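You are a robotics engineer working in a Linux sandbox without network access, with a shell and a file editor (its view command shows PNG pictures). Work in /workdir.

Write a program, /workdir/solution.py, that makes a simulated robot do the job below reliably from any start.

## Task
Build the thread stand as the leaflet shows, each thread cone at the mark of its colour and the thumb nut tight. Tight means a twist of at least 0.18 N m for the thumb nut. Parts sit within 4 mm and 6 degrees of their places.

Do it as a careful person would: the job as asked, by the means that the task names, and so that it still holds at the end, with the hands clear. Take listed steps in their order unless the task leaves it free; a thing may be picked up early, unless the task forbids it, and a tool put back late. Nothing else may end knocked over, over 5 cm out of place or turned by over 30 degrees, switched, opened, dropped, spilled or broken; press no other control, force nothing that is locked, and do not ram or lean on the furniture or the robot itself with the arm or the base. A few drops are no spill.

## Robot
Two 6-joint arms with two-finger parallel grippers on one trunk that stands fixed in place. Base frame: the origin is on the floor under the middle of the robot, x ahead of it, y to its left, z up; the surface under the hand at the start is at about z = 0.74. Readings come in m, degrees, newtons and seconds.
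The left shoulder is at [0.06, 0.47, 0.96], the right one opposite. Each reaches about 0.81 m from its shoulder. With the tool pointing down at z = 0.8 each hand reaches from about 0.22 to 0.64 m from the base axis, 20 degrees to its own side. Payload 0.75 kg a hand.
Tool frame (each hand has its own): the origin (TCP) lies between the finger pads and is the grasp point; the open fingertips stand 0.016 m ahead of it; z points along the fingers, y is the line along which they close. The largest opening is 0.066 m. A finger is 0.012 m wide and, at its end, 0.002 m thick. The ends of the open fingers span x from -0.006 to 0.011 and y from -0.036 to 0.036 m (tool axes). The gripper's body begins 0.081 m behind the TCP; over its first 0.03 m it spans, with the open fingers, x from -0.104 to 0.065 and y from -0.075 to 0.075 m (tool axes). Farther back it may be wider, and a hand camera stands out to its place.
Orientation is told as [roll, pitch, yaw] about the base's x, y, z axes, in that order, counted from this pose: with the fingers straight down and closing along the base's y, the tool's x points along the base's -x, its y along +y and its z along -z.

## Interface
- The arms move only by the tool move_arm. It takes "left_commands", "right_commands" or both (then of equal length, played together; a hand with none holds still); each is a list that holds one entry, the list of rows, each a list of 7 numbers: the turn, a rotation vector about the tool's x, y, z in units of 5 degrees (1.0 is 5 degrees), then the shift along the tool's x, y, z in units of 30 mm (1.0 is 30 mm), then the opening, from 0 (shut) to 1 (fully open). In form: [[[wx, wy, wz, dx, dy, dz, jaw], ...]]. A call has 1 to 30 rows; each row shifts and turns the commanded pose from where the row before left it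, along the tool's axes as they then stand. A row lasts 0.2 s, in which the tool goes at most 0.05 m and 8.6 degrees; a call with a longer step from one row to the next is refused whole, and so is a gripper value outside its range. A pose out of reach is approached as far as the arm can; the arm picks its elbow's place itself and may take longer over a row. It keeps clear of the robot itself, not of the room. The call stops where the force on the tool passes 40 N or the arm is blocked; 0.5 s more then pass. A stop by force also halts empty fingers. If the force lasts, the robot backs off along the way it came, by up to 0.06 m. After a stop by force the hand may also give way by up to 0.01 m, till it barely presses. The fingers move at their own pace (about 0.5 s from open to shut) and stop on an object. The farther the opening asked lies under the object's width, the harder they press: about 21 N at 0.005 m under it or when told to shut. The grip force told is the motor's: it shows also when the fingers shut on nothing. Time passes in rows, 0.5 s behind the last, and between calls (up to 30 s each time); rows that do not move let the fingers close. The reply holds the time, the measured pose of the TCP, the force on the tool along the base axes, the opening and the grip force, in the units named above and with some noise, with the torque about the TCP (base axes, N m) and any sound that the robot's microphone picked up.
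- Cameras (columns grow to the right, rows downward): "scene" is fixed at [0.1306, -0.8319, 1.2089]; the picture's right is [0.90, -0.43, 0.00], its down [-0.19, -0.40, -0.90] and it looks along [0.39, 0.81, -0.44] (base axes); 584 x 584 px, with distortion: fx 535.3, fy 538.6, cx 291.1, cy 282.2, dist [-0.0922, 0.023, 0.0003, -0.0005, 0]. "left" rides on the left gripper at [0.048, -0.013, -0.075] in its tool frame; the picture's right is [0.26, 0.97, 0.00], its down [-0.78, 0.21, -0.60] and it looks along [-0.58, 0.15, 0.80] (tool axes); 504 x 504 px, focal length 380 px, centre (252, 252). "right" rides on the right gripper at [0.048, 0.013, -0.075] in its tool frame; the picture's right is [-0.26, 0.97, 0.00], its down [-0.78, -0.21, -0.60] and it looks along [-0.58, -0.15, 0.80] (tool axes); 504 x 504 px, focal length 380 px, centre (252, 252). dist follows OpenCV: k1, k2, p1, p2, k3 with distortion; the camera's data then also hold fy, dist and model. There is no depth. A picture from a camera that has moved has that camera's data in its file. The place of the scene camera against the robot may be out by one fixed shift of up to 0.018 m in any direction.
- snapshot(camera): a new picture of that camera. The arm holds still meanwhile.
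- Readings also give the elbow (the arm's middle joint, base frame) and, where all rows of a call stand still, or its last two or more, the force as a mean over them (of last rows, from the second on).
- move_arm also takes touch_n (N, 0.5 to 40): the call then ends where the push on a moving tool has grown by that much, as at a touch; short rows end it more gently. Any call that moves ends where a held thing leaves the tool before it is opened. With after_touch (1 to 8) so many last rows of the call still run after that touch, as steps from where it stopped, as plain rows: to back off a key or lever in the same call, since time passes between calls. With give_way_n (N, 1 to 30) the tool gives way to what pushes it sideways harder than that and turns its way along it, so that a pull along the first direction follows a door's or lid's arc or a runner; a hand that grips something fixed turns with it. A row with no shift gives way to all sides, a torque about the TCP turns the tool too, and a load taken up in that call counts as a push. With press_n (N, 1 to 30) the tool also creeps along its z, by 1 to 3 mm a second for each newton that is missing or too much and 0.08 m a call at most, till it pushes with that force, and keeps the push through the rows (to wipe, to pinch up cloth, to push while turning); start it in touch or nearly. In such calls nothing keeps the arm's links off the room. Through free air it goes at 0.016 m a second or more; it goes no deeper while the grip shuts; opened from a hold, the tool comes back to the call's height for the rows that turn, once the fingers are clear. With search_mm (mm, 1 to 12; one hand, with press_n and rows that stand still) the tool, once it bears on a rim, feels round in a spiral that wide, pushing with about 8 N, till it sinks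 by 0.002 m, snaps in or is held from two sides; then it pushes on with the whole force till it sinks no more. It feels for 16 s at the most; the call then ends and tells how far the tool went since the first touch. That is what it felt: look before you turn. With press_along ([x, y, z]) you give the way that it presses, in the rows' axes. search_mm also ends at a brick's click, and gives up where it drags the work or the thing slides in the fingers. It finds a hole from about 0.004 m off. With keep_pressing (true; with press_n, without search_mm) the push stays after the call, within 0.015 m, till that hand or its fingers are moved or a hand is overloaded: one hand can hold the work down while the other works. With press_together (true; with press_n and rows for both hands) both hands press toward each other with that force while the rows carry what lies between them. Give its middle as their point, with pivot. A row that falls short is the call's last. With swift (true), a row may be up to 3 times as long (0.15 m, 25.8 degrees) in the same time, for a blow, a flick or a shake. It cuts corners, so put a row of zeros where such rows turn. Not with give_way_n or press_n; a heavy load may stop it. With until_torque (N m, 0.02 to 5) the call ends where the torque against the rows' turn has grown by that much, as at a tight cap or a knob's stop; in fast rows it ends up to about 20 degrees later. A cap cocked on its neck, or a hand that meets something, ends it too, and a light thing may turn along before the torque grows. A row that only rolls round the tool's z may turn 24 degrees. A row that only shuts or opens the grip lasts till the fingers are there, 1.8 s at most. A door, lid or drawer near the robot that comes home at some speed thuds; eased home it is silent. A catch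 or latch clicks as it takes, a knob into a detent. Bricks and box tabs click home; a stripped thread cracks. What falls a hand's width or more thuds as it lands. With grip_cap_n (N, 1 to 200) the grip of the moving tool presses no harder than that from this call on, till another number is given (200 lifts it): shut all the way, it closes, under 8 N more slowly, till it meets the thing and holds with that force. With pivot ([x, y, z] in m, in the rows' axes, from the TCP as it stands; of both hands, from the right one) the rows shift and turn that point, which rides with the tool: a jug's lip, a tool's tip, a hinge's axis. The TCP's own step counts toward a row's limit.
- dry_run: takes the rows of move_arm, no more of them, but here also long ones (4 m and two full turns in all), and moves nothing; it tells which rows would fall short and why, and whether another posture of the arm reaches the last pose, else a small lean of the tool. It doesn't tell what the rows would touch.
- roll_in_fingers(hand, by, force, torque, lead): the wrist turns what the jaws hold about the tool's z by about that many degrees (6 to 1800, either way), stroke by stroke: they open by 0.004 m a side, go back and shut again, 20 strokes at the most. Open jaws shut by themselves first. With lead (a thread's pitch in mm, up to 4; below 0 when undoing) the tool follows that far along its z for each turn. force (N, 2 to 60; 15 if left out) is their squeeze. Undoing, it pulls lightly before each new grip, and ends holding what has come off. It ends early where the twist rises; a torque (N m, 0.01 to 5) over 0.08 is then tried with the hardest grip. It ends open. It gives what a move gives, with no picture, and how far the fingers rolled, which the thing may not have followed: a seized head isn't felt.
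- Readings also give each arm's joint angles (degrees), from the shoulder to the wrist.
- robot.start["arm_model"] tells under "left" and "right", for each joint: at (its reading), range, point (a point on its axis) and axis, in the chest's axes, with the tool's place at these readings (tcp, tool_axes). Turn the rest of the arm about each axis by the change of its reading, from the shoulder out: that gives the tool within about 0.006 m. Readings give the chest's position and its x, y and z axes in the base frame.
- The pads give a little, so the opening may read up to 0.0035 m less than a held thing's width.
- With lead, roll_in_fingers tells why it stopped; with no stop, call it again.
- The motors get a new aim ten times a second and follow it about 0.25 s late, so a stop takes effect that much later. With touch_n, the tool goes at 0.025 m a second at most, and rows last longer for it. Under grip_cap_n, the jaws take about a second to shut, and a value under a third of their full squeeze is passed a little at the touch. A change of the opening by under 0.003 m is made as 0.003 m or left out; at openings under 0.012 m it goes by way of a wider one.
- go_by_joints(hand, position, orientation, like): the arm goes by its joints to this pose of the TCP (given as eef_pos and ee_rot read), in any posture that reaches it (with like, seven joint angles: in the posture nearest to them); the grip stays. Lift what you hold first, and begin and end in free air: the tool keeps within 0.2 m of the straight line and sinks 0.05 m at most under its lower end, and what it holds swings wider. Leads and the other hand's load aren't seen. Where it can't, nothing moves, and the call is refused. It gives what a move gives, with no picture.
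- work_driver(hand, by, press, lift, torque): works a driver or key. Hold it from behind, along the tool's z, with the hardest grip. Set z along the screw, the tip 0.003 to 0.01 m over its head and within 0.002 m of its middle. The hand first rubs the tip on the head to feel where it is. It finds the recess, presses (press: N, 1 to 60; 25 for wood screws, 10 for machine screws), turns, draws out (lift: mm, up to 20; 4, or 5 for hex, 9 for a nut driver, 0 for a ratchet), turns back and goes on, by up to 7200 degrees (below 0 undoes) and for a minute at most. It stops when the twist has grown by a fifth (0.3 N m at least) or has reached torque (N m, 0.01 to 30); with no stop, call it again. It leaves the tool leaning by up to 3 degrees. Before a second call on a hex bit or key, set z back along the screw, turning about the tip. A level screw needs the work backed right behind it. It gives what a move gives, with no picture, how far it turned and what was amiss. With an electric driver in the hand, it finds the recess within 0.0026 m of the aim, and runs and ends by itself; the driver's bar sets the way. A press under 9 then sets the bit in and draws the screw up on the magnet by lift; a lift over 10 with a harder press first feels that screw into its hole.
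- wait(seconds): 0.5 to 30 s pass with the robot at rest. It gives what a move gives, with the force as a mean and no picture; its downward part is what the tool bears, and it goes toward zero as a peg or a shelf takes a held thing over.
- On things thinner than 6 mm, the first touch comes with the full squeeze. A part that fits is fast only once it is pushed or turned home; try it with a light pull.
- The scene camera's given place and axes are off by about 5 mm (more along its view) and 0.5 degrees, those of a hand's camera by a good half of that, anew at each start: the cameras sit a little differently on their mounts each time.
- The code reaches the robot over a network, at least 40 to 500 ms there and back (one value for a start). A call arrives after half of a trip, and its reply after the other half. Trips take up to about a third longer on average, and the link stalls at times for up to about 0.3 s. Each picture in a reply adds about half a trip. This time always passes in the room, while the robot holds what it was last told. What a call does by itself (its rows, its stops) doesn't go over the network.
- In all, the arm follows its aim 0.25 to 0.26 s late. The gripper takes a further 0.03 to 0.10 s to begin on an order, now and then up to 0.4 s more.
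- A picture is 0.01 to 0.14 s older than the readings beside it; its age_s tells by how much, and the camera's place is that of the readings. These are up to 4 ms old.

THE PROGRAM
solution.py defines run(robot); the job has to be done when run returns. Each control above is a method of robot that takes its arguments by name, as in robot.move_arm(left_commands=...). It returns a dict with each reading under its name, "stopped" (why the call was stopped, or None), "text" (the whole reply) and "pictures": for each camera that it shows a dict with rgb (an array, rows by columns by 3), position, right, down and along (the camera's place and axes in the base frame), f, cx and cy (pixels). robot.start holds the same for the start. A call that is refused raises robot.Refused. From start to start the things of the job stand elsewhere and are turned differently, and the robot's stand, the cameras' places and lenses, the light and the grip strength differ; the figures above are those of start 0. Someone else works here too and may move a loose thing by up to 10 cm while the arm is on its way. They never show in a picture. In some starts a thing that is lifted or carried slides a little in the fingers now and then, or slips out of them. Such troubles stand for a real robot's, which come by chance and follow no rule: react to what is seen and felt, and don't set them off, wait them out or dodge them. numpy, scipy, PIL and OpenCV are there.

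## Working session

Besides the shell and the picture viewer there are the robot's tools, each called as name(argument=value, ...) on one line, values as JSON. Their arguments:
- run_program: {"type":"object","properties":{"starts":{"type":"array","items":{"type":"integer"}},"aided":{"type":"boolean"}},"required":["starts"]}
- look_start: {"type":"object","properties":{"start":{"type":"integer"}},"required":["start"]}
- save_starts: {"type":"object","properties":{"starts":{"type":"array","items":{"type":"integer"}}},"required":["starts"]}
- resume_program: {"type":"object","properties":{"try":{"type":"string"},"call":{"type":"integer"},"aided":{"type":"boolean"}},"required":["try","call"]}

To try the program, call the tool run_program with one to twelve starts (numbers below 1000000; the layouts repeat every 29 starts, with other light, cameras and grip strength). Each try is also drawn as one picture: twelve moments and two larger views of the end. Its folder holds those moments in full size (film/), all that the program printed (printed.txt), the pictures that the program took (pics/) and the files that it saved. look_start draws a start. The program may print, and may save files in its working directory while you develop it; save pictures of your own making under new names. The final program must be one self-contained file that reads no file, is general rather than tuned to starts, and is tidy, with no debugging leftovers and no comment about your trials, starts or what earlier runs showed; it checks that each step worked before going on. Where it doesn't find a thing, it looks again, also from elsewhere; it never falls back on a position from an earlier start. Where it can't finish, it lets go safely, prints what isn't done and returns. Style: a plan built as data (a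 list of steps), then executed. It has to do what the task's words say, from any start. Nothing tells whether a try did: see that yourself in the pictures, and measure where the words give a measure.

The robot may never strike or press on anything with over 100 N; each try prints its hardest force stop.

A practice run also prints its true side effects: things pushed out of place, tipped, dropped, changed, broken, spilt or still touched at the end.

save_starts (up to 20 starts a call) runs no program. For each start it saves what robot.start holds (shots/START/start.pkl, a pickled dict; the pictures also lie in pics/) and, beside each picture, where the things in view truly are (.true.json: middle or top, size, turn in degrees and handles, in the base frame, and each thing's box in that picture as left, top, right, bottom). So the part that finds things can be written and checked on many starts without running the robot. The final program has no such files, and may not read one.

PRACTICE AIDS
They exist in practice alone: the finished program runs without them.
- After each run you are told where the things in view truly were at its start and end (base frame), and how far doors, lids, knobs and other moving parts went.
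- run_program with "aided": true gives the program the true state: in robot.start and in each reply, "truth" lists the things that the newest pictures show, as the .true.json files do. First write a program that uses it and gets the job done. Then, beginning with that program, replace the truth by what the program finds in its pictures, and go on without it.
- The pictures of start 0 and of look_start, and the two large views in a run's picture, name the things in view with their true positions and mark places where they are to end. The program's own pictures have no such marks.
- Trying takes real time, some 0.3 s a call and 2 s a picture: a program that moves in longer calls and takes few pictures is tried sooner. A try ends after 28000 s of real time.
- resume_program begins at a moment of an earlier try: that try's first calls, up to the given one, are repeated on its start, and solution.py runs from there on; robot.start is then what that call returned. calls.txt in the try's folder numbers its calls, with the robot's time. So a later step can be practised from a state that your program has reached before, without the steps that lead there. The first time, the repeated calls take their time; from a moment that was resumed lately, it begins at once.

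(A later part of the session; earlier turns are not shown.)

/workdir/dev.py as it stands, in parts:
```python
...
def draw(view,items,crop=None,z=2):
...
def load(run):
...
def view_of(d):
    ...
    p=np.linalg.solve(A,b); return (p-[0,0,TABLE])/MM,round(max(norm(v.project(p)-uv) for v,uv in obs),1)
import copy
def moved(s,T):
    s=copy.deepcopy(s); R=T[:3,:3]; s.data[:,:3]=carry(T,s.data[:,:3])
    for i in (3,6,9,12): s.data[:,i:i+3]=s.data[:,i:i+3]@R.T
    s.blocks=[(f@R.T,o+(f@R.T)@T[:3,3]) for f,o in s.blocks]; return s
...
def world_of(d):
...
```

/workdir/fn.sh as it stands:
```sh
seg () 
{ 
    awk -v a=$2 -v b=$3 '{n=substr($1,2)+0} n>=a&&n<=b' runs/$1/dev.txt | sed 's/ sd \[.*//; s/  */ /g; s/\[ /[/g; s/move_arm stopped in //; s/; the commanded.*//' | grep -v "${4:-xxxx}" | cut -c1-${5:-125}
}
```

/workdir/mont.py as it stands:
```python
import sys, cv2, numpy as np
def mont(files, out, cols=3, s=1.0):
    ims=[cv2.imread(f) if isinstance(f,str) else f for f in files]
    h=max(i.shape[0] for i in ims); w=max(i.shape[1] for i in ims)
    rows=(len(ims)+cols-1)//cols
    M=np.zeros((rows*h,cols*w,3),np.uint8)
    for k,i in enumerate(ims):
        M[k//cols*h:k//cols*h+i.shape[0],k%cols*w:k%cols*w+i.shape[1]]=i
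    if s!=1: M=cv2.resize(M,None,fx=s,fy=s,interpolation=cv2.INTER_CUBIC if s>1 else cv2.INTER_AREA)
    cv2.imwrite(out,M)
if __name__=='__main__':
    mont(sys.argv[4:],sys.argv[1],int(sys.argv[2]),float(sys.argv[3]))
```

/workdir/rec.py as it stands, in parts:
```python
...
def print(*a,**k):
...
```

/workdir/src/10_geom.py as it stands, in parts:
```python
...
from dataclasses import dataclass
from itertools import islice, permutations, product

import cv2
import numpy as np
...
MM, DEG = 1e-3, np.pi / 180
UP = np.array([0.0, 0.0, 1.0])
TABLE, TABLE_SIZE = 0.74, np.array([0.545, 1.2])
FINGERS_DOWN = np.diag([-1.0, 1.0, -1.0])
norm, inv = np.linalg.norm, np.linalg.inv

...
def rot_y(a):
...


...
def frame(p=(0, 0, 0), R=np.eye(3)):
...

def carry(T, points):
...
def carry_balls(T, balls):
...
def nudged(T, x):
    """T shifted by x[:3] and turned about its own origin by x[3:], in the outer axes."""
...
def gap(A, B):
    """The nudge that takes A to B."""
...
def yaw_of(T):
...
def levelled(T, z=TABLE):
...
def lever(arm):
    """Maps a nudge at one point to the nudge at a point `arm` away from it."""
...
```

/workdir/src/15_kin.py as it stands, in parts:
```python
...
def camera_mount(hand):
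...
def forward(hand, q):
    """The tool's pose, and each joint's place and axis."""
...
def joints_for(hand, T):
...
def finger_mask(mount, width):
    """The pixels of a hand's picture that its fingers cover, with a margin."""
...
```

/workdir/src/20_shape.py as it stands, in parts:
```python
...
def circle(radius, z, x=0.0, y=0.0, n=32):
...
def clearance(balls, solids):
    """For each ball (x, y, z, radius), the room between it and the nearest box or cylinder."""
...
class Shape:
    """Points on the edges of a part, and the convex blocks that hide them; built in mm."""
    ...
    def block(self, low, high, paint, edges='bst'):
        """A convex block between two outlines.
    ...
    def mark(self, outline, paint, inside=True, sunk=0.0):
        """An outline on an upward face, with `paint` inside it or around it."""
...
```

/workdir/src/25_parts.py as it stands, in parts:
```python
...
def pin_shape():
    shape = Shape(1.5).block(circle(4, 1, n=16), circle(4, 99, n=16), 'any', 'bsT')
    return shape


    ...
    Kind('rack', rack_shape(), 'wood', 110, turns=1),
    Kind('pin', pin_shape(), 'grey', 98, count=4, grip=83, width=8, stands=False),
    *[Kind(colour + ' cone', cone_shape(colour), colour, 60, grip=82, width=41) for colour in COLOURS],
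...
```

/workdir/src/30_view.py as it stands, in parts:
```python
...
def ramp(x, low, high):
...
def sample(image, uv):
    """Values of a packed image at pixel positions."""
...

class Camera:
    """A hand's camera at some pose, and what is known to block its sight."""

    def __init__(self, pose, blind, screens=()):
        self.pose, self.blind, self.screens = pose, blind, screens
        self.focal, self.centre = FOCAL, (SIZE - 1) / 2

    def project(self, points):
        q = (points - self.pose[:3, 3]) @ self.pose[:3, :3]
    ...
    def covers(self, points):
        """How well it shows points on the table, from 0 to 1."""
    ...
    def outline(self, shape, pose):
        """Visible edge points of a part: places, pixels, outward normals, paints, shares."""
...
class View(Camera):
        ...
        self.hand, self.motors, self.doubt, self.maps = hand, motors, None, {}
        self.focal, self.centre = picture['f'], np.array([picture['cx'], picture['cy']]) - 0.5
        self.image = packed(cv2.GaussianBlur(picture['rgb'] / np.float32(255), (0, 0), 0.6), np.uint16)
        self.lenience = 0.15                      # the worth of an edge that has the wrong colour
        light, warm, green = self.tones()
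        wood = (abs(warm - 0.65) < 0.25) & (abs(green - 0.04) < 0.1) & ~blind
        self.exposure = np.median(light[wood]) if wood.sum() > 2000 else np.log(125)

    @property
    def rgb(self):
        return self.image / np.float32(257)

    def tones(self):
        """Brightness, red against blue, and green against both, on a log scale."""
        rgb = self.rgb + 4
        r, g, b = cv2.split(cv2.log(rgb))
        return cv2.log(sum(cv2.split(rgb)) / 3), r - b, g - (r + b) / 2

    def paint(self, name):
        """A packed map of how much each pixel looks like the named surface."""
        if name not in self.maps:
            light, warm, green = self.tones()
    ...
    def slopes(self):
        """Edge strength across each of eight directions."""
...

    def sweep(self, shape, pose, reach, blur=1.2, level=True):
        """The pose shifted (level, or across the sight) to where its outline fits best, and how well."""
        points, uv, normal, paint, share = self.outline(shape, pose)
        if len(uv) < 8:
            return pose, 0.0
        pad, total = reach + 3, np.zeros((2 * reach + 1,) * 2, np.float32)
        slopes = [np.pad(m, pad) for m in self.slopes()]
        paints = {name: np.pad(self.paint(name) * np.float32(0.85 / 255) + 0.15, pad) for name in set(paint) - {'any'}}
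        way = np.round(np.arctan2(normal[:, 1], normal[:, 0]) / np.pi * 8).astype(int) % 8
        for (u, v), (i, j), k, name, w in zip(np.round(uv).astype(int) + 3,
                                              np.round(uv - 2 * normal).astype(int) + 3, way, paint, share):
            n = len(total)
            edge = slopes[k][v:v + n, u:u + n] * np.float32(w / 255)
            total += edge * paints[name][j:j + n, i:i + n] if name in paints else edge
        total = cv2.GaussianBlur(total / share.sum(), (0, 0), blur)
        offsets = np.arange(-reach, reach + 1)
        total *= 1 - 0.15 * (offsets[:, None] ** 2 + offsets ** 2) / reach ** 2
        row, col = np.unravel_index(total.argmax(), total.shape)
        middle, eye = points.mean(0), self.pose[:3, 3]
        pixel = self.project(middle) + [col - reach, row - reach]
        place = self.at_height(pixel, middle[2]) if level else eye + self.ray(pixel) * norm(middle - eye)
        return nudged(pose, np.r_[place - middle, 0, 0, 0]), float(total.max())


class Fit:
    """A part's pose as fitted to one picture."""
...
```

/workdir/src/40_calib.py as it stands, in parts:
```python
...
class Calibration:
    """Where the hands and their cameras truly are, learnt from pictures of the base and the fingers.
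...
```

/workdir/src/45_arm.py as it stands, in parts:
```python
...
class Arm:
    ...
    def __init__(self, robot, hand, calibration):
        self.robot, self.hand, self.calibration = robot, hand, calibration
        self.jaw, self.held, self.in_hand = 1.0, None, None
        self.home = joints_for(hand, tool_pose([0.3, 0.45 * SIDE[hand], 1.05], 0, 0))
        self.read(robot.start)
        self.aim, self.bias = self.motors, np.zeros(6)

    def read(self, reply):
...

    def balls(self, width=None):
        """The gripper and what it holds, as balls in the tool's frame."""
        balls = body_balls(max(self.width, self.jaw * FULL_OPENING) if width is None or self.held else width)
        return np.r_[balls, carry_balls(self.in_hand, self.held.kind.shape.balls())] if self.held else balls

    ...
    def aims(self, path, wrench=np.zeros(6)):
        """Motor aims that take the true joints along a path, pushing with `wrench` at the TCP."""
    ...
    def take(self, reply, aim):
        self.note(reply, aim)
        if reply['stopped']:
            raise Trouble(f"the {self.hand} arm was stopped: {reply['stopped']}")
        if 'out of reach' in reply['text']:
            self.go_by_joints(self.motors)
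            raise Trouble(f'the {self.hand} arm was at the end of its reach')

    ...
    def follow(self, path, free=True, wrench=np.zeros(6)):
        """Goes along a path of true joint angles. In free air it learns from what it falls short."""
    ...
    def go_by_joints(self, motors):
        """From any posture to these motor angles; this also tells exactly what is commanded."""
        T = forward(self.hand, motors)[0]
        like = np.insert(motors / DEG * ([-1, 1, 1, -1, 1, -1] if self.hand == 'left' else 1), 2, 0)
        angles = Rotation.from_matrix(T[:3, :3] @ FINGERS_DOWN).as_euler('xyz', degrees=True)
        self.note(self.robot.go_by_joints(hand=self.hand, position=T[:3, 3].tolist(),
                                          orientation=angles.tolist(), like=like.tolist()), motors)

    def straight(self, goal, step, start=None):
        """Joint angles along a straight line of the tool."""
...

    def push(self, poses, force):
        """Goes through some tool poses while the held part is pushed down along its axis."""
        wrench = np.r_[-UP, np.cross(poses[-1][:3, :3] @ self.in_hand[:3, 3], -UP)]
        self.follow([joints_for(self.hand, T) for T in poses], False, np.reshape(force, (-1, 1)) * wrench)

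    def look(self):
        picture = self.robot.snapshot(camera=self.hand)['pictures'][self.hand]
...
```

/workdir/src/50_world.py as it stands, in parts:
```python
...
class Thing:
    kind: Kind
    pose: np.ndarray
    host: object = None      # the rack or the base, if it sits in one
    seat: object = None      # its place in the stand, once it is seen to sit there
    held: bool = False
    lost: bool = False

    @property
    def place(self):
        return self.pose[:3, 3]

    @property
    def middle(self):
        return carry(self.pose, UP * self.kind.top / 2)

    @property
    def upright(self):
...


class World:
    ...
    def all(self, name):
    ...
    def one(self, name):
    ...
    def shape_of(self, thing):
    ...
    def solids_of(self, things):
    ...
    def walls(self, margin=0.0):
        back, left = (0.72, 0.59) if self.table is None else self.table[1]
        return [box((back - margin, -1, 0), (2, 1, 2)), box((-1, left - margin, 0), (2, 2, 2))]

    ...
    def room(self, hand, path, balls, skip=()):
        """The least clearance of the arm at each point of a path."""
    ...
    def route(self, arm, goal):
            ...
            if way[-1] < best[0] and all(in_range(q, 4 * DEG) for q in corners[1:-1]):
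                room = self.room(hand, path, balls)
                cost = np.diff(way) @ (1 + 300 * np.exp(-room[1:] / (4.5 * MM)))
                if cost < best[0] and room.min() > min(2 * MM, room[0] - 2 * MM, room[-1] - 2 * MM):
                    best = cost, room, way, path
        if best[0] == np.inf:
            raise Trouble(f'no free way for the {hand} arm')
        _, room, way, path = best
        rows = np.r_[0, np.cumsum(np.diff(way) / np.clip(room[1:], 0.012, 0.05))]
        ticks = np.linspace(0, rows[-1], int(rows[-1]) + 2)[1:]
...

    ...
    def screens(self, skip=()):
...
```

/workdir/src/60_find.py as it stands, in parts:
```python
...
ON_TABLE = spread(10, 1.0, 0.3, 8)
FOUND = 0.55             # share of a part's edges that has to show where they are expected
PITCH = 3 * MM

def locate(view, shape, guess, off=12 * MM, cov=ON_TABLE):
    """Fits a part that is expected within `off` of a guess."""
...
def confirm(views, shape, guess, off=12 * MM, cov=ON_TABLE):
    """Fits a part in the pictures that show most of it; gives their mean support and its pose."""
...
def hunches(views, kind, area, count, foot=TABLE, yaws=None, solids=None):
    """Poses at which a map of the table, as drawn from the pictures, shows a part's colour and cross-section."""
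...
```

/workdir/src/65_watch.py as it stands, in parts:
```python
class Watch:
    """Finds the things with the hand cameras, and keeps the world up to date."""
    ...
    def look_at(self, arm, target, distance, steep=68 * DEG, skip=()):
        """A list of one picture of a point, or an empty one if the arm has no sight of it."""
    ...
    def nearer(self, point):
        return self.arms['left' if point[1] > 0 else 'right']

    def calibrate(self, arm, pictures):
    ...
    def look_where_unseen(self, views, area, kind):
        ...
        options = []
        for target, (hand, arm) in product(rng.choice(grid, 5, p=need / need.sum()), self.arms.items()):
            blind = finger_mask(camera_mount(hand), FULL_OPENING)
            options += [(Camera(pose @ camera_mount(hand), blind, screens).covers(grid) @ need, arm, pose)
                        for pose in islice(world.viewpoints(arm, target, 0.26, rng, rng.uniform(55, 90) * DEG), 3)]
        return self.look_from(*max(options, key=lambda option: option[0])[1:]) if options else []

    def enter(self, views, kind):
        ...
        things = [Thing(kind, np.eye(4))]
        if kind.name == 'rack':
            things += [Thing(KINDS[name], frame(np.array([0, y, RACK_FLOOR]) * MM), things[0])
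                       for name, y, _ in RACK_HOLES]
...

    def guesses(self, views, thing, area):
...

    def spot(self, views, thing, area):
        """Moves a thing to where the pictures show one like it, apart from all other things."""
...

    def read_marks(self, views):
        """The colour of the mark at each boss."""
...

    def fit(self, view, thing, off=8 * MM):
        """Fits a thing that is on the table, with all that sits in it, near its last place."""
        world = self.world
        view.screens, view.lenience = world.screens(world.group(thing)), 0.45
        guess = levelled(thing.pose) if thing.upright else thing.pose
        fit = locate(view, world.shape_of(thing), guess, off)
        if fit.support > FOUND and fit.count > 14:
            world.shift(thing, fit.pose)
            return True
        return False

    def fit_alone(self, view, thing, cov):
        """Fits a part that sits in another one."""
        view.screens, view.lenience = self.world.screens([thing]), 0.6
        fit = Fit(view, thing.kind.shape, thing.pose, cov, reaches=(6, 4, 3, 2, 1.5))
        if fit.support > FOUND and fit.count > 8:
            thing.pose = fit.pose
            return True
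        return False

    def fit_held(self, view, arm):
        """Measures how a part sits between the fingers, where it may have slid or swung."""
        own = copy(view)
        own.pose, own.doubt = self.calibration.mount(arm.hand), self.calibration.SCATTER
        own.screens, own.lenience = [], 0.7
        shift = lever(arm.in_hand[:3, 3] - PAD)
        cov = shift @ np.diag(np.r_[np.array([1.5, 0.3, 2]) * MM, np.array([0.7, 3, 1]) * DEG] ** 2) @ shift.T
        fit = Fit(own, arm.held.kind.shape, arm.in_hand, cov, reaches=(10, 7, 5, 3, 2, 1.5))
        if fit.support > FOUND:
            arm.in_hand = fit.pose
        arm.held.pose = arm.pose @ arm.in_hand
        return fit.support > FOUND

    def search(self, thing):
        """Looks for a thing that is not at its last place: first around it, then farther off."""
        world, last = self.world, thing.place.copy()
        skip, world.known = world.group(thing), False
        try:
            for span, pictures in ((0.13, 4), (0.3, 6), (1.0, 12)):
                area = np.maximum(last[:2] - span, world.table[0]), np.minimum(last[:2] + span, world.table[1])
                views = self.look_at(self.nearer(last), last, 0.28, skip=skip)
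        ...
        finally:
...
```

```bash
cd /workdir; cp -r src src_027; cat > p1.py <<'E'
import re
def sub(f,a,b,n=1):
    p='/workdir/src/'+f; s=open(p).read(); assert s.count(a)>=1,(f,a); assert n==0 or s.count(a)==n,(f,a,s.count(a)); open(p,'w').write(s.replace(a,b))
def between(f,a,b,new):
    p='/workdir/src/'+f; s=open(p).read(); i=s.index(a); j=s.index(b,i+1) if b else len(s); open(p,'w').write(s[:i]+new+s[j:])
E
cat > p2.py <<'E'
from p1 import *
# parts
sub('25_parts.py',"""    shape = Shape(1.5).block(circle(4, 1, n=16), circle(4, 99, n=16), 'any', 'bsT')
    return shape
""","""    shape = Shape(1.5).block(circle(4, 1, n=16), circle(4, 99, n=16), 'any', 'bsT')
    return shape.mark(circle(3, 100, n=12), 'any')
""")
sub('25_parts.py',"count=4, grip=83, width=8","count=4, grip=54, width=8")
# view.scan
sub('30_view.py',"""    def sweep(self, shape""","""    def scan(self, shape, pose, shifts):
        \"\"\"How well a part's outline fits at each of many shifts of its pose.\"\"\"
        points, _, normal, _, share = self.outline(shape, pose)
        spots, way = self.project(points + shifts[:, None]), heading(normal)
        scores = [sample(slope, spots[:, way == k]) @ share[way == k] for k, slope in enumerate(self.slopes())]
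        return sum(scores) / (share.sum() + 5)

    def sweep(self, shape""")
sub('30_view.py',"""        way = np.round(np.arctan2(normal[:, 1], normal[:, 0]) / np.pi * 8).astype(int) % 8
        for (u, v), (i, j), k, name, w in zip(np.round(uv).astype(int) + 3,
                                              np.round(uv - 2 * normal).astype(int) + 3, way, paint, share):
""","""        edge_at, paint_at = (np.round(spots).astype(int) + 3 for spots in (uv, uv - 2 * normal))
        for (u, v), (i, j), k, name, w in zip(edge_at, paint_at, heading(normal), paint, share):
""")
sub('30_view.py',"""class Camera:""","""def heading(normal):
    \"\"\"The nearest of eight directions in a picture.\"\"\"
    return np.round(np.arctan2(normal[:, 1], normal[:, 0]) / np.pi * 8).astype(int) % 8


class Camera:""")
# arm
sub('45_arm.py',"self.aim, self.bias = self.motors, np.zeros(6)","self.aim, self.bias, self.adrift = self.motors, np.zeros(6), False")
sub('45_arm.py',"""            self.go_by_joints(self.motors)
            raise""","""            self.aim, self.adrift = self.aims([self.q])[0], True
            raise""")
sub('45_arm.py',"""like=like.tolist()), motors)
""","""like=like.tolist()), motors)
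        self.adrift = False
""")
sub('45_arm.py',"""    def push(self, poses, force):
        \"\"\"Goes through some tool poses while the held part is pushed down along its axis.\"\"\"
        wrench = np.r_[-UP, np.cross(poses[-1][:3, :3] @ self.in_hand[:3, 3], -UP)]
        self.follow([joints_for(self.hand, T) for T in poses], False, np.reshape(force, (-1, 1)) * wrench)
""","""    def push(self, poses, force):
        \"\"\"Takes the held part through some poses while it is pushed down along its axis.\"\"\"
        tools = [pose @ inv(self.in_hand) for pose in poses]
        wrench = np.r_[-UP, np.cross(tools[-1][:3, :3] @ self.in_hand[:3, 3], -UP)]
        self.follow([joints_for(self.hand, T) for T in tools], False, np.reshape(force, (-1, 1)) * wrench)
""")
sub('45_arm.py',"""    def balls(self, width=None):""","""    @property
    def part(self):
        \"\"\"The pose of what the fingers hold.\"\"\"
        return self.pose @ self.in_hand

    def balls(self, width=None):""")
# world
sub('50_world.py',"""    seat: object = None      # its place in the stand, once it is seen to sit there
""","""    seat: object = None      # the place in the stand that it was brought to
    fitted: bool = False     # whether it was seen to sit there
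""")
sub('50_world.py',"""        back, left = (0.72, 0.59) if self.table is None else self.table[1]
""","""        back = self.one('base').place[0] + 0.27 if self.all('base') else 0.67
        back, left = (back, 0.59) if self.table is None else self.table[1]
""")
sub('50_world.py',"""                room = self.room(hand, path, balls)
                cost = np.diff(way) @ (1 + 300 * np.exp(-room[1:] / (4.5 * MM)))
""","""                room = self.room(hand, path, balls)
                tools = np.array([forward(hand, q)[0] for q in path])
                low = ramp((tools[1:, 2, :3] @ balls[:, :3].T).min(1) + tools[1:, 2, 3], TABLE + 0.12, TABLE + 0.1)
                cost = np.diff(way) @ (1 + 300 * np.exp(-room[1:] / (4.5 * MM)))
                cost += 3 * low @ norm(np.diff(tools[:, :2, 3], axis=0), axis=1)
""")
sub('50_world.py',"np.clip(room[1:], 0.012, 0.05))]","np.clip(room[1:], 0.012, 0.035 if arm.held else 0.05))]")
# watch
between('65_watch.py',"    def spot(self","    def read_marks",'''    def likeliest(self, views, thing, area):
        """The pose, apart from all other things, at which the pictures best show one like this; and how well."""
        world, group = self.world, self.world.group(thing)
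        shape, best = world.shape_of(thing), (0.0, None)
        others = world.solids_of(other for other in world.things if other not in group)
        for view in views:
            view.screens = world.screens(group)
        core = np.array([[*solid.pose[:3, 3], solid.half.min() / 2] for solid in shape.solids])
        for guess in self.guesses(views, thing, area):
            if clearance(carry_balls(guess, core), others).min() > 0:
                support, pose = confirm(views, shape, guess)
                if 0.35 < support < 0.8:
                    support, pose = max((support, pose), confirm(views, shape, pose, 20 * MM), key=first)
                if support > best[0] and clearance(carry_balls(pose, core), others).min() > 0:
                    best = support, pose
            if best[0] > 0.8:
                break
        return best

    def spot(self, views, thing, area):
        """Moves a thing to where the pictures show it. A doubtful sighting gets a closer look."""
        support, pose = self.likeliest(views, thing, area)
        if FOUND - 0.07 < support < SURE:
            middle = carry(pose, thing.kind.shape.data[:, :3].mean(0))
            views += self.look_at(self.nearer(middle), middle, 0.24, skip=self.world.group(thing))
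            support, pose = self.likeliest(views, thing, area)
        if support > FOUND:
            self.world.shift(thing, pose)
        return support > FOUND

''')
sub('60_find.py',"""FOUND = 0.55             # share of a part's edges that has to show where they are expected
""","""FOUND, SURE = 0.55, 0.68     # shares of a part's edges that have to show where they are expected
""")
sub('10_geom.py',"norm, inv = np.linalg.norm, np.linalg.inv","norm, inv, first = np.linalg.norm, np.linalg.inv, itemgetter(0)")
sub('10_geom.py',"from itertools import islice, permutations, product\n","from itertools import islice, permutations, product\nfrom operator import itemgetter\n")
sub('65_watch.py',"""        return self.arms['left' if point[1] > 0 else 'right']
""","""        \"\"\"The arm to look at a point with: an empty one, on that side if possible.\"\"\"
        return min(self.arms.values(), key=lambda arm: (bool(arm.held), -point[1] * SIDE[arm.hand]))
""")
sub('65_watch.py',"""        for target, (hand, arm) in product(rng.choice(grid, 5, p=need / need.sum()), self.arms.items()):
            blind = finger_mask(camera_mount(hand), FULL_OPENING)
            options += [(Camera(pose @ camera_mount(hand), blind, screens).covers(grid) @ need, arm, pose)
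""","""        empty = [arm for arm in self.arms.values() if not arm.held]
        for target, arm in product(rng.choice(grid, 5, p=need / need.sum()), empty):
            mount = camera_mount(arm.hand)
            blind = finger_mask(mount, FULL_OPENING)
            options += [(Camera(pose @ mount, blind, screens).covers(grid) @ need, arm, pose)
""")
sub('65_watch.py',"key=lambda option: option[0])[1:])","key=first)[1:])")
sub('65_watch.py',"""        if kind.name == 'rack':
            tops""","""        if kind.name == 'base':
            return hunches(views, kind, area, 4, yaws=yaw_of(thing.pose) + np.arange(-30, 31, 2) * DEG)
        if kind.name == 'rack':
            tops""")
between('65_watch.py',"    def fit(self","    def search",'''    def fit(self, view, thing, off=8 * MM):
        """Fits a thing on the table, with all that sits in it, near its last place. None if it is out of sight."""
        world = self.world
        view.screens, view.lenience = world.screens(world.group(thing)), 0.45
        shape, guess = world.shape_of(thing), levelled(thing.pose) if thing.upright else thing.pose
        fit = locate(view, shape, guess, off)
        if fit.support > FOUND and fit.count > 14:
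            world.shift(thing, fit.pose)
            return True
        return False if view.outline(shape, guess)[4].sum() > 26 else None

    def fit_loose(self, view, shape, guess, cov, poses, shifts):
        """Fits a part near a guess, or else near that one of many poses and shifts which suits much better."""
        fit = Fit(view, shape, guess, cov, reaches=(7, 5, 3, 2, 1.5))
        scores = [view.scan(shape, pose, shifts) * (1 - 0.25 * norm(gap(guess, pose)[3:]) - 4 * norm(shifts, axis=1))
                  for pose in poses]
        i, j = np.unravel_index(np.argmax(scores), np.shape(scores))
        other = Fit(view, shape, nudged(poses[i], np.r_[shifts[j], 0, 0, 0]), cov, reaches=(4, 3, 2, 1.5))
        return other if other.support > fit.support + 0.07 else fit

    def fit_alone(self, view, thing, cov, rise=0.0):
        """Fits a part that sits on its mate, up to `rise` higher than thought."""
        view.screens, view.lenience = self.world.screens([thing]), 0.6
        shifts = np.arange(0, rise + MM, MM)[:, None] * UP / 1.0
        fit = self.fit_loose(view, thing.kind.shape, thing.pose, cov, [thing.pose], shifts)
        if fit.support > FOUND and fit.count > 8:
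            thing.pose = fit.pose
        return thing.pose is fit.pose

    def fit_held(self, view, arm):
        """Measures how a part sits between the fingers, where it may have slid or swung."""
        own = copy(view)
        own.pose, own.doubt = self.calibration.mount(arm.hand), self.calibration.SCATTER
        own.screens, own.lenience = [], 0.7
        shift = lever(arm.in_hand[:3, 3] - PAD)
        cov = shift @ np.diag(np.r_[np.array([1.5, 0.3, 2]) * MM, np.array([0.7, 3, 1]) * DEG] ** 2) @ shift.T
        poses = [frame(PAD, rot_y(swing)) @ frame(-PAD) @ arm.in_hand for swing in np.arange(-26, 27, 2) * DEG]
        shifts = np.array(list(product(range(-8, 9), [0], range(-18, 19)))) * MM
        fit = self.fit_loose(own, arm.held.kind.shape, arm.in_hand, cov, poses, shifts)
        if fit.support > FOUND:
            arm.in_hand = fit.pose
        arm.held.pose = arm.part
        return fit.support > FOUND

''')
sub('65_watch.py',"[:, None] * UP / 1.0","[:, None] * UP")
E
python p2.py; cat > t28.py <<'E'
from dev import *
import types
def heldfit(run,i,ref=None):
    D=load(run); d=D['views'][i]; v=view_of(d); w=world_of(d); cal=Calibration(); cal.__dict__.update(D['cal'])
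    h=[t for t in w.things if t.held][0]; ih=D['views'][ref or i]['in_hand']
    arm=types.SimpleNamespace(hand=d['hand'],in_hand=ih,held=h,part=None); W=Watch(w,{},cal); F=[]
    old=W.fit_loose
    def fl(*a): F.append(old(*a)); return F[-1]
    W.fit_loose=fl; t=time.time(); ok=W.fit_held(v,arm); f=F[0]
    P=carry(inv(ih),PAD)
    print(run,i,h.kind.name,ok,'sup %.2f'%f.support,'slide',(carry(f.pose,P)-PAD)/MM,'turn',gap(ih,f.pose)[3:]/DEG,'%.2fs'%(time.time()-t))
    v.pose=cal.mount(d['hand']); im=draw(v,[(h.kind.shape,f.pose)],z=1); return im
if __name__=='__main__':
    np.set_printoptions(precision=1)
    ims=[heldfit('027_start5',i,86) for i in (86,87,88,89)]+[heldfit('027_start1',i,54) for i in (54,56)]+[heldfit('027_start3',i,64) for i in (64,66)]
    mont(ims,'v/a.png',4,.9)
E
python t28.py
```

```text
Traceback (most recent call last):
  File "/workdir/t28.py", line 15, in <module>
    ims=[heldfit('027_start5',i,86) for i in (86,87,88,89)]+[heldfit('027_start1',i,54) for i in (54,56)]+[heldfit('027_start3',i,64) for i in (64,66)]
         ~~~~~~~^^^^^^^^^^^^^^^^^^^
  File "/workdir/t28.py", line 5, in heldfit
    h=[t for t in w.things if t.held][0]; ih=D['views'][ref or i]['in_hand']
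      ~~~~~~~~~~~~~~~~~~~~~~~~~~~~~~~^^^
IndexError: list index out of range
```

View /workdir/v/a.png

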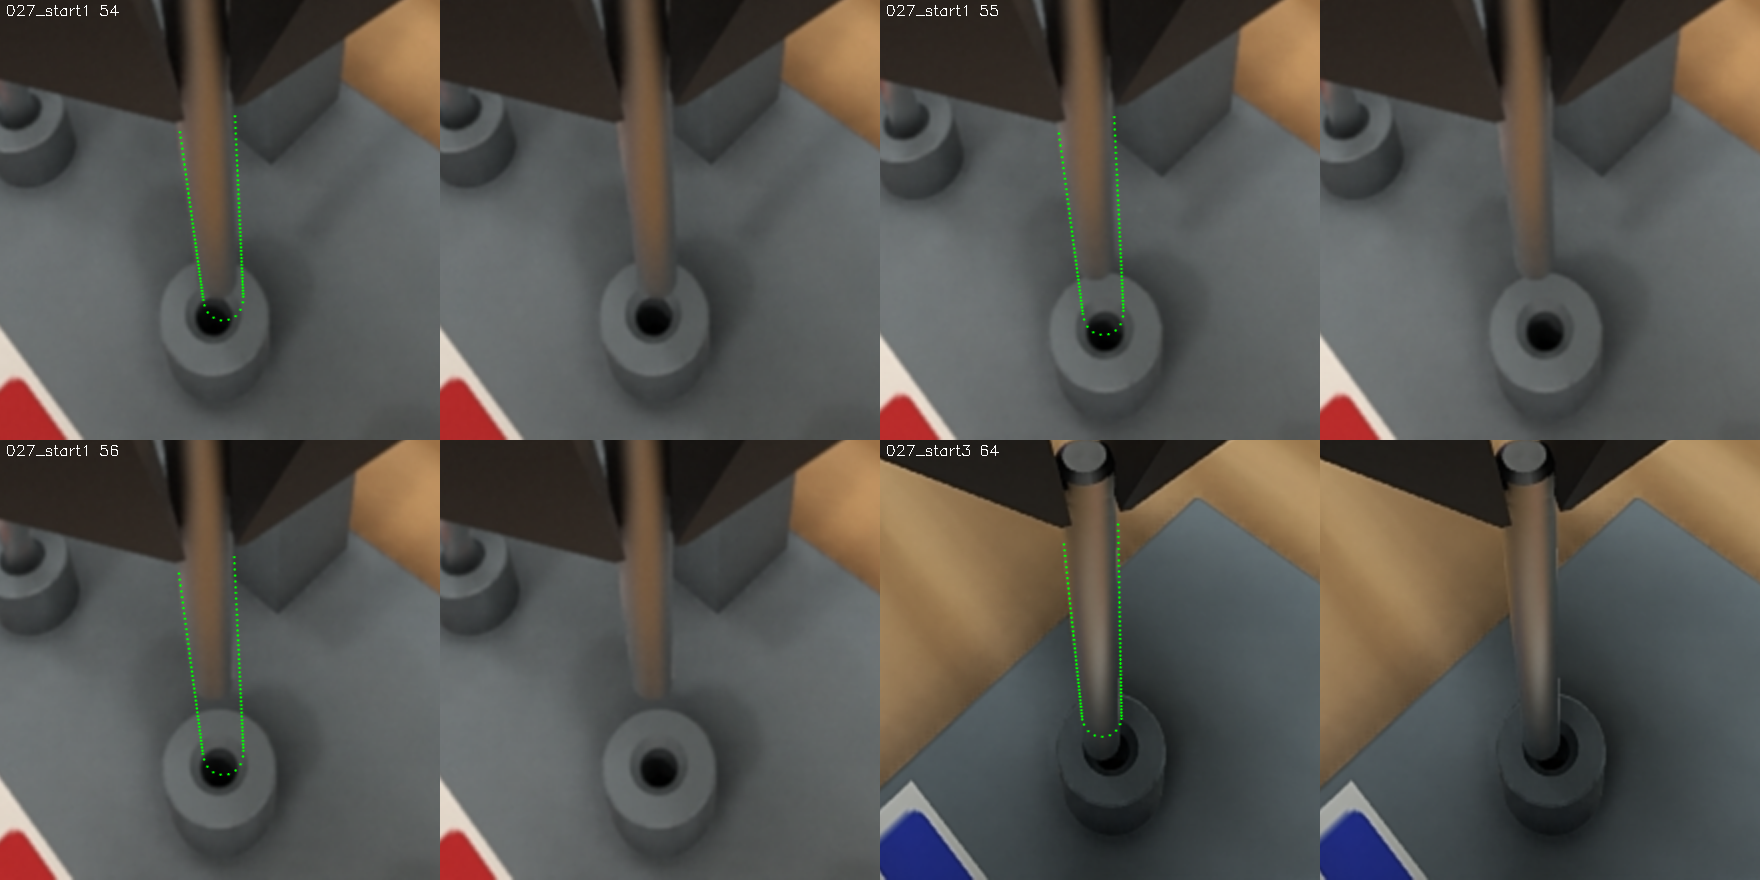

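```bash
cd /workdir; python - <<'E'
from p1 import *
sub('50_world.py',"""    fitted: bool = False     # whether it was seen to sit there
    held: bool = False
    lost: bool = False
""","""    held: bool = False
    lost: bool = False
    fitted: bool = False     # whether it was seen to sit at its seat
""")
E
python t28.py
```

```text
Traceback (most recent call last):
  File "/workdir/t28.py", line 15, in <module>
    ims=[heldfit('027_start5',i,86) for i in (86,87,88,89)]+[heldfit('027_start1',i,54) for i in (54,56)]+[heldfit('027_start3',i,64) for i in (64,66)]
         ~~~~~~~^^^^^^^^^^^^^^^^^^^
  File "/workdir/t28.py", line 9, in heldfit
    W.fit_loose=fl; t=time.time(); ok=W.fit_held(v,arm); f=F[0]
                                      ~~~~~~~~~~^^^^^^^
  File "/workdir/src/65_watch.py", line 199, in fit_held
    own = copy(view)
TypeError: 'module' object is not callable. Did you mean: 'copy.copy(...)'?
```

```bash
cd /workdir; sed -i 's/^import copy$/import copy as copymod/; s/copy\.deepcopy/copymod.deepcopy/' dev.py; python t28.py
```

```text
027_start5 86 green cone True sup 0.65 slide [ 7.3  0.2 -1.5] turn [-0.3 -2.7  0.7] 0.26s
027_start5 87 green cone True sup 0.63 slide [ 7.5  0.2 -0.1] turn [-0.1 -4.9  0.4] 0.37s
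027_start5 88 green cone False sup 0.35 slide [ 8.4 -0.2  0. ] turn [-0.   4.8  0.2] 0.43s
027_start5 89 green cone False sup 0.32 slide [ 7.8 -0.1 -5.2] turn [ 0.2  4.3 -0.4] 0.31s
027_start1 54 pin True sup 0.89 slide [-1.9 -0.   0.7] turn [-0.1 -1.6 -0. ] 0.21s
027_start1 56 pin True sup 0.91 slide [ -2.8  -0.1 -12.4] turn [-0.2 -4.3 -0. ] 0.33s
027_start3 64 pin True sup 0.63 slide [-0.4  0.2  0.4] turn [-0.1  0.9  0. ] 0.34s
027_start3 66 pin True sup 0.74 slide [-0.3  0.2  0.1] turn [-0.9  0.1  0.3] 0.19s
```

View /workdir/v/a.png

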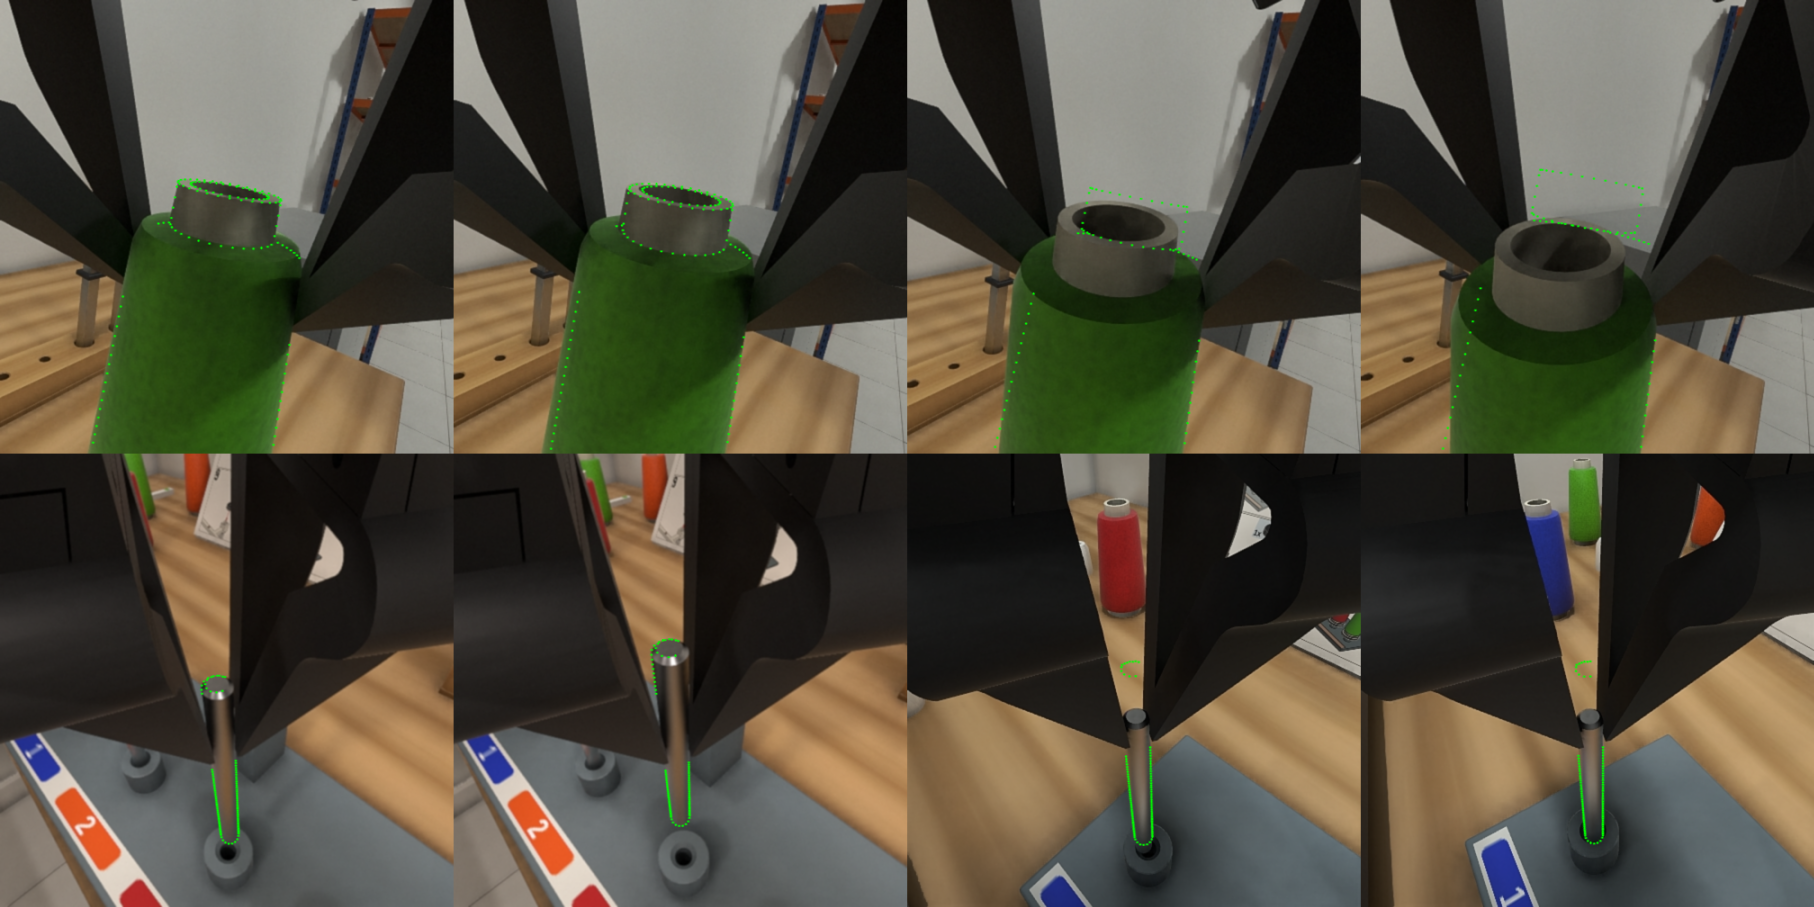

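```bash
cd /workdir; python - <<'E'
from p1 import *
sub('65_watch.py',"""        shifts = np.array(list(product(range(-8, 9), [0], range(-18, 19)))) * MM
""","""        axis = arm.in_hand[:3, 2]
        shifts = np.array(list(product(range(-26, 27), range(-6, 7)))) @ [axis, np.cross(axis, [0, 1, 0])] * MM
""")
sub('65_watch.py',"- 4 * norm(shifts, axis=1))","- 3 * norm(shifts, axis=1))")
E
python t28.py; cat > t29.py <<'E'
from t28 import *
import io,contextlib
np.set_printoptions(precision=1)
for s in (1,3,4,6,10,7):
    run='027_start%d'%s; D=load(run)
    for i,d in enumerate(D['views']):
        if d['held']:
            with contextlib.redirect_stdout(io.StringIO()) as o: heldfit(run,i)
            l=o.getvalue(); n=[float(x) for x in re.findall(r'-?\d+\.\d*',l.split('sup')[1])]
            if n[0]<.68 or norm(n[1:4])>2 or norm(n[4:7])>2.5: print(l,end='')
E
sed -i '1a import re' t29.py; python t29.py
```

```text
027_start5 86 green cone True sup 0.64 slide [ 7.3  0.2 -1.5] turn [-0.3 -2.7  0.7] 0.23s
027_start5 87 green cone True sup 0.67 slide [ 7.6  0.2 -0.3] turn [-0.1 -5.   0.4] 0.26s
027_start5 88 green cone False sup 0.25 slide [-0.1 -0.2 -0.7] turn [-0.1 -0.2  0.1] 0.30s
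027_start5 89 green cone False sup 0.29 slide [ 5.9 -0.4 -2.3] turn [ 0.3  4.8 -0.3] 0.39s
027_start1 54 pin True sup 0.88 slide [-1.7 -0.   0.4] turn [-0.  -1.8 -0. ] 0.27s
027_start1 56 pin True sup 0.91 slide [ -2.9  -0.1 -12.3] turn [-0.2 -4.3 -0. ] 0.30s
027_start3 64 pin True sup 0.86 slide [ 1.1 -0.2 20.5] turn [ 0.1 -0.3 -0.1] 0.28s
027_start3 66 pin True sup 0.74 slide [-0.3  0.2  0.1] turn [-0.9  0.1  0.3] 0.21s
027_start1 55 pin True sup 0.68 slide [-1.3 -0.1 -2. ] turn [-0.1 -1.8  0. ] 0.21s
027_start1 56 pin True sup 0.83 slide [ -1.6  -0.1 -12.9] turn [ 0.1 -5.6 -0. ] 0.17s
027_start1 62 pin True sup 0.84 slide [-2.  -0.   0.1] turn [-0.   0.1  0. ] 0.20s
027_start1 70 pin False sup 0.49 slide [-0.6  0.4  0.4] turn [-0.7  1.5 -0. ] 0.21s
027_start3 64 pin True sup 0.86 slide [ 1.1 -0.2 20.5] turn [ 0.1 -0.3 -0.1] 0.22s
027_start3 65 pin True sup 0.88 slide [ 2.7 -0.1 18. ] turn [-0.1  1.2  0.1] 0.20s
027_start3 66 pin True sup 0.73 slide [0.8 0.1 1. ] turn [ 0.1 -5.9  0. ] 0.22s
027_start3 67 pin True sup 0.90 slide [ 3.8  0.3 14.3] turn [-0.2 -2.   0. ] 0.23s
027_start4 87 green cone True sup 0.65 slide [3.5 0.2 0.5] turn [-0.1 -2.7  0.2] 0.33s
027_start4 88 green cone True sup 0.71 slide [6.6 0.3 0.7] turn [ 0.  -3.1  0.1] 0.25s
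027_start4 89 green cone True sup 0.69 slide [ 9.3  0.3 -0.1] turn [ 0.4 -3.2 -0.4] 0.32s
027_start4 90 green cone False sup 0.37 slide [ 0.9 -0.1 -3.4] turn [ 0.4 10.1 -0.6] 0.28s
027_start4 91 green cone False sup 0.34 slide [ 2.5 -0.2 -4.4] turn [ 0.2  8.7 -0.1] 0.26s
027_start4 92 green cone False sup 0.32 slide [-1.4 -0.2 -2.8] turn [0.1 8.4 0.1] 0.24s
027_start6 27 guide arm True sup 0.83 slide [-1.9  0.1 -3.7] turn [ 0.5 -1.1  0.6] 0.25s
027_start6 51 pin True sup 0.86 slide [-2.  -0.1 -0.2] turn [-0.3  0.1  0. ] 0.16s
027_start6 102 thumb nut True sup 0.65 slide [ 0.   0.1 -1. ] turn [ 0.  -0.4 -0. ] 0.15s
027_start10 51 pin True sup 0.62 slide [-0.1 -0.  -0.2] turn [ 0.  -0.5 -0. ] 0.28s
027_start10 54 pin True sup 0.67 slide [-0.2  0.1  0.3] turn [-0.  -0.4 -0. ] 0.16s
027_start10 74 holder True sup 0.91 slide [ 0.5 -0.4 -2. ] turn [-0.4  0.4  0.3] 0.30s
```

```bash
cd /workdir; . fn.sh; seg 027_start3 232 300 "settle\|fit base\|fit rack" 105 | head -48; grep -h "grip\|DONE" runs/027_start*/dev.txt | head
```

```text
[235] state s2 t=636 real=607 cpu=97 mb=485
[235] STEP 2 pin 1
[235] pick pin right tilt 10 side 0 [457.6 -104.2 746.2] q [41.4 38.8 75.2 3.9 56.6 -19.9]
[239] line short [-0.8 -0.2 0.3 -0.3 0.2 -0.2] F [1.2 1.5 3.6]
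[245] TRUTH pin held [457. -106. 824.] off [1. -0.3 -18.9] tilt 0 yaw -95.0
[245] line short [1.3 1.1 2.5 0.2 -0.2 -0.2] F [0.6 -0.5 -5.3]
[245] width 6.7 in hand [16.8 -0.2 89.7]
[247] held v64 True sup 0.76 n 48 [3.9 1.2 0.1 -0.6 2.8 0.2]
[251] line short [-0.9 -1.7 -5.8 -0.8 0.4 -0.1] F [3.8 13.2 2.3]
[252] wiggle 17.7 -> 17.6
[253] wiggle 17.6 -> 17.3
[254] line short [0.4 -0.8 1.4 0.2 -0.2 -0.2] F [-0.8 1.8 -5.2]
[255] held v65 True sup 0.78 n 54 [3.2 0.4 -0.1 -0.2 2.1 0.1]
[259] line short [-0.6 -1.3 -4.9 -0.4 0.2 0.1] F [1.9 8.1 4.5]
[260] wiggle 16.8 -> 16.4
[261] wiggle 16.4 -> 16.2
[262] line short [2.7 7. 14.3 1.9 -0.8 -0.1] F [-2.9 -4.1 -14.9]
[263] held v66 True sup 0.65 n 43 [-1.6 0.9 0.8 -0.5 -0.9 0.3]
[271] line short [-0.6 -1.9 -5.1 -0.4 0.1 -0. ] F [-1. 0.3 5.6]
[272] wiggle 17.0 -> 16.3
[273] wiggle 16.3 -> 15.8
[274] line short [1.5 0.3 5.9 0.5 -0.1 -0. ] F [-0.1 2.2 -4.8]
[275] held v67 True sup 0.77 n 53 [2.5 1.2 0.5 -0.7 1.3 0.4]
[281] line short [-0.6 -2.4 -7. -0.8 0.3 -0. ] F [0.3 2.5 2.7]
[282] wiggle 18.9 -> 14.6
[283] line short [-1.4 -4.4 -14.4 -1.5 0.4 0.1] F [1.3 1.7 7.1]
[284] wiggle 14.4 -> 14.2
[285] wiggle 14.2 -> 14.0
[286] line short [-4.8 0.4 0. -0.2 0.2 0.2] F [1.9 4.3 -3.8]
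[287] held v68 True sup 0.89 n 67 [4.1 -0.6 -0.3 0.3 2.6 -0.1]
[295] line short [-2. -1.9 -3.2 -0.6 0.2 0.3] F [3. 4.9 17.8]
[296] TRUTH pin held [274. 82. 821.] off [2.8 4.9 21.5] tilt 14 yaw -74.0
[296] wiggle 15.1 -> -2.9
[297] line short [-1.7 4.2 2.9 0.7 -0.3 0.3] F [3.3 5.2 11.7]
[297] inserted at -2.9
[299] TRUTH pin [257. 40. 767.] off [-15.7 -45.6 -30.4] tilt 103 yaw -5.0
[300] line short [4.6 8.2 30.2 3.3 -1.6 -0.2] F [0.5 0.5 -4.5]
[894] ALL DONE grip 23.4
[800] ALL DONE grip 23.2
[769] ALL DONE grip 33.2
```

```bash
cd /workdir; python -c "
from dev import *
ims=[]
for run,idx in (('027_start1',(57,58,59,60)),('027_start3',(69,70,71,72))):
    D=load(run)
    for i in idx: ims.append(view_of(D['views'][i]).rgb[::-1,::-1,::-1].astype('uint8').copy())
mont(ims,'v/a.png',4,.8)"
```

```text
(no output)
```

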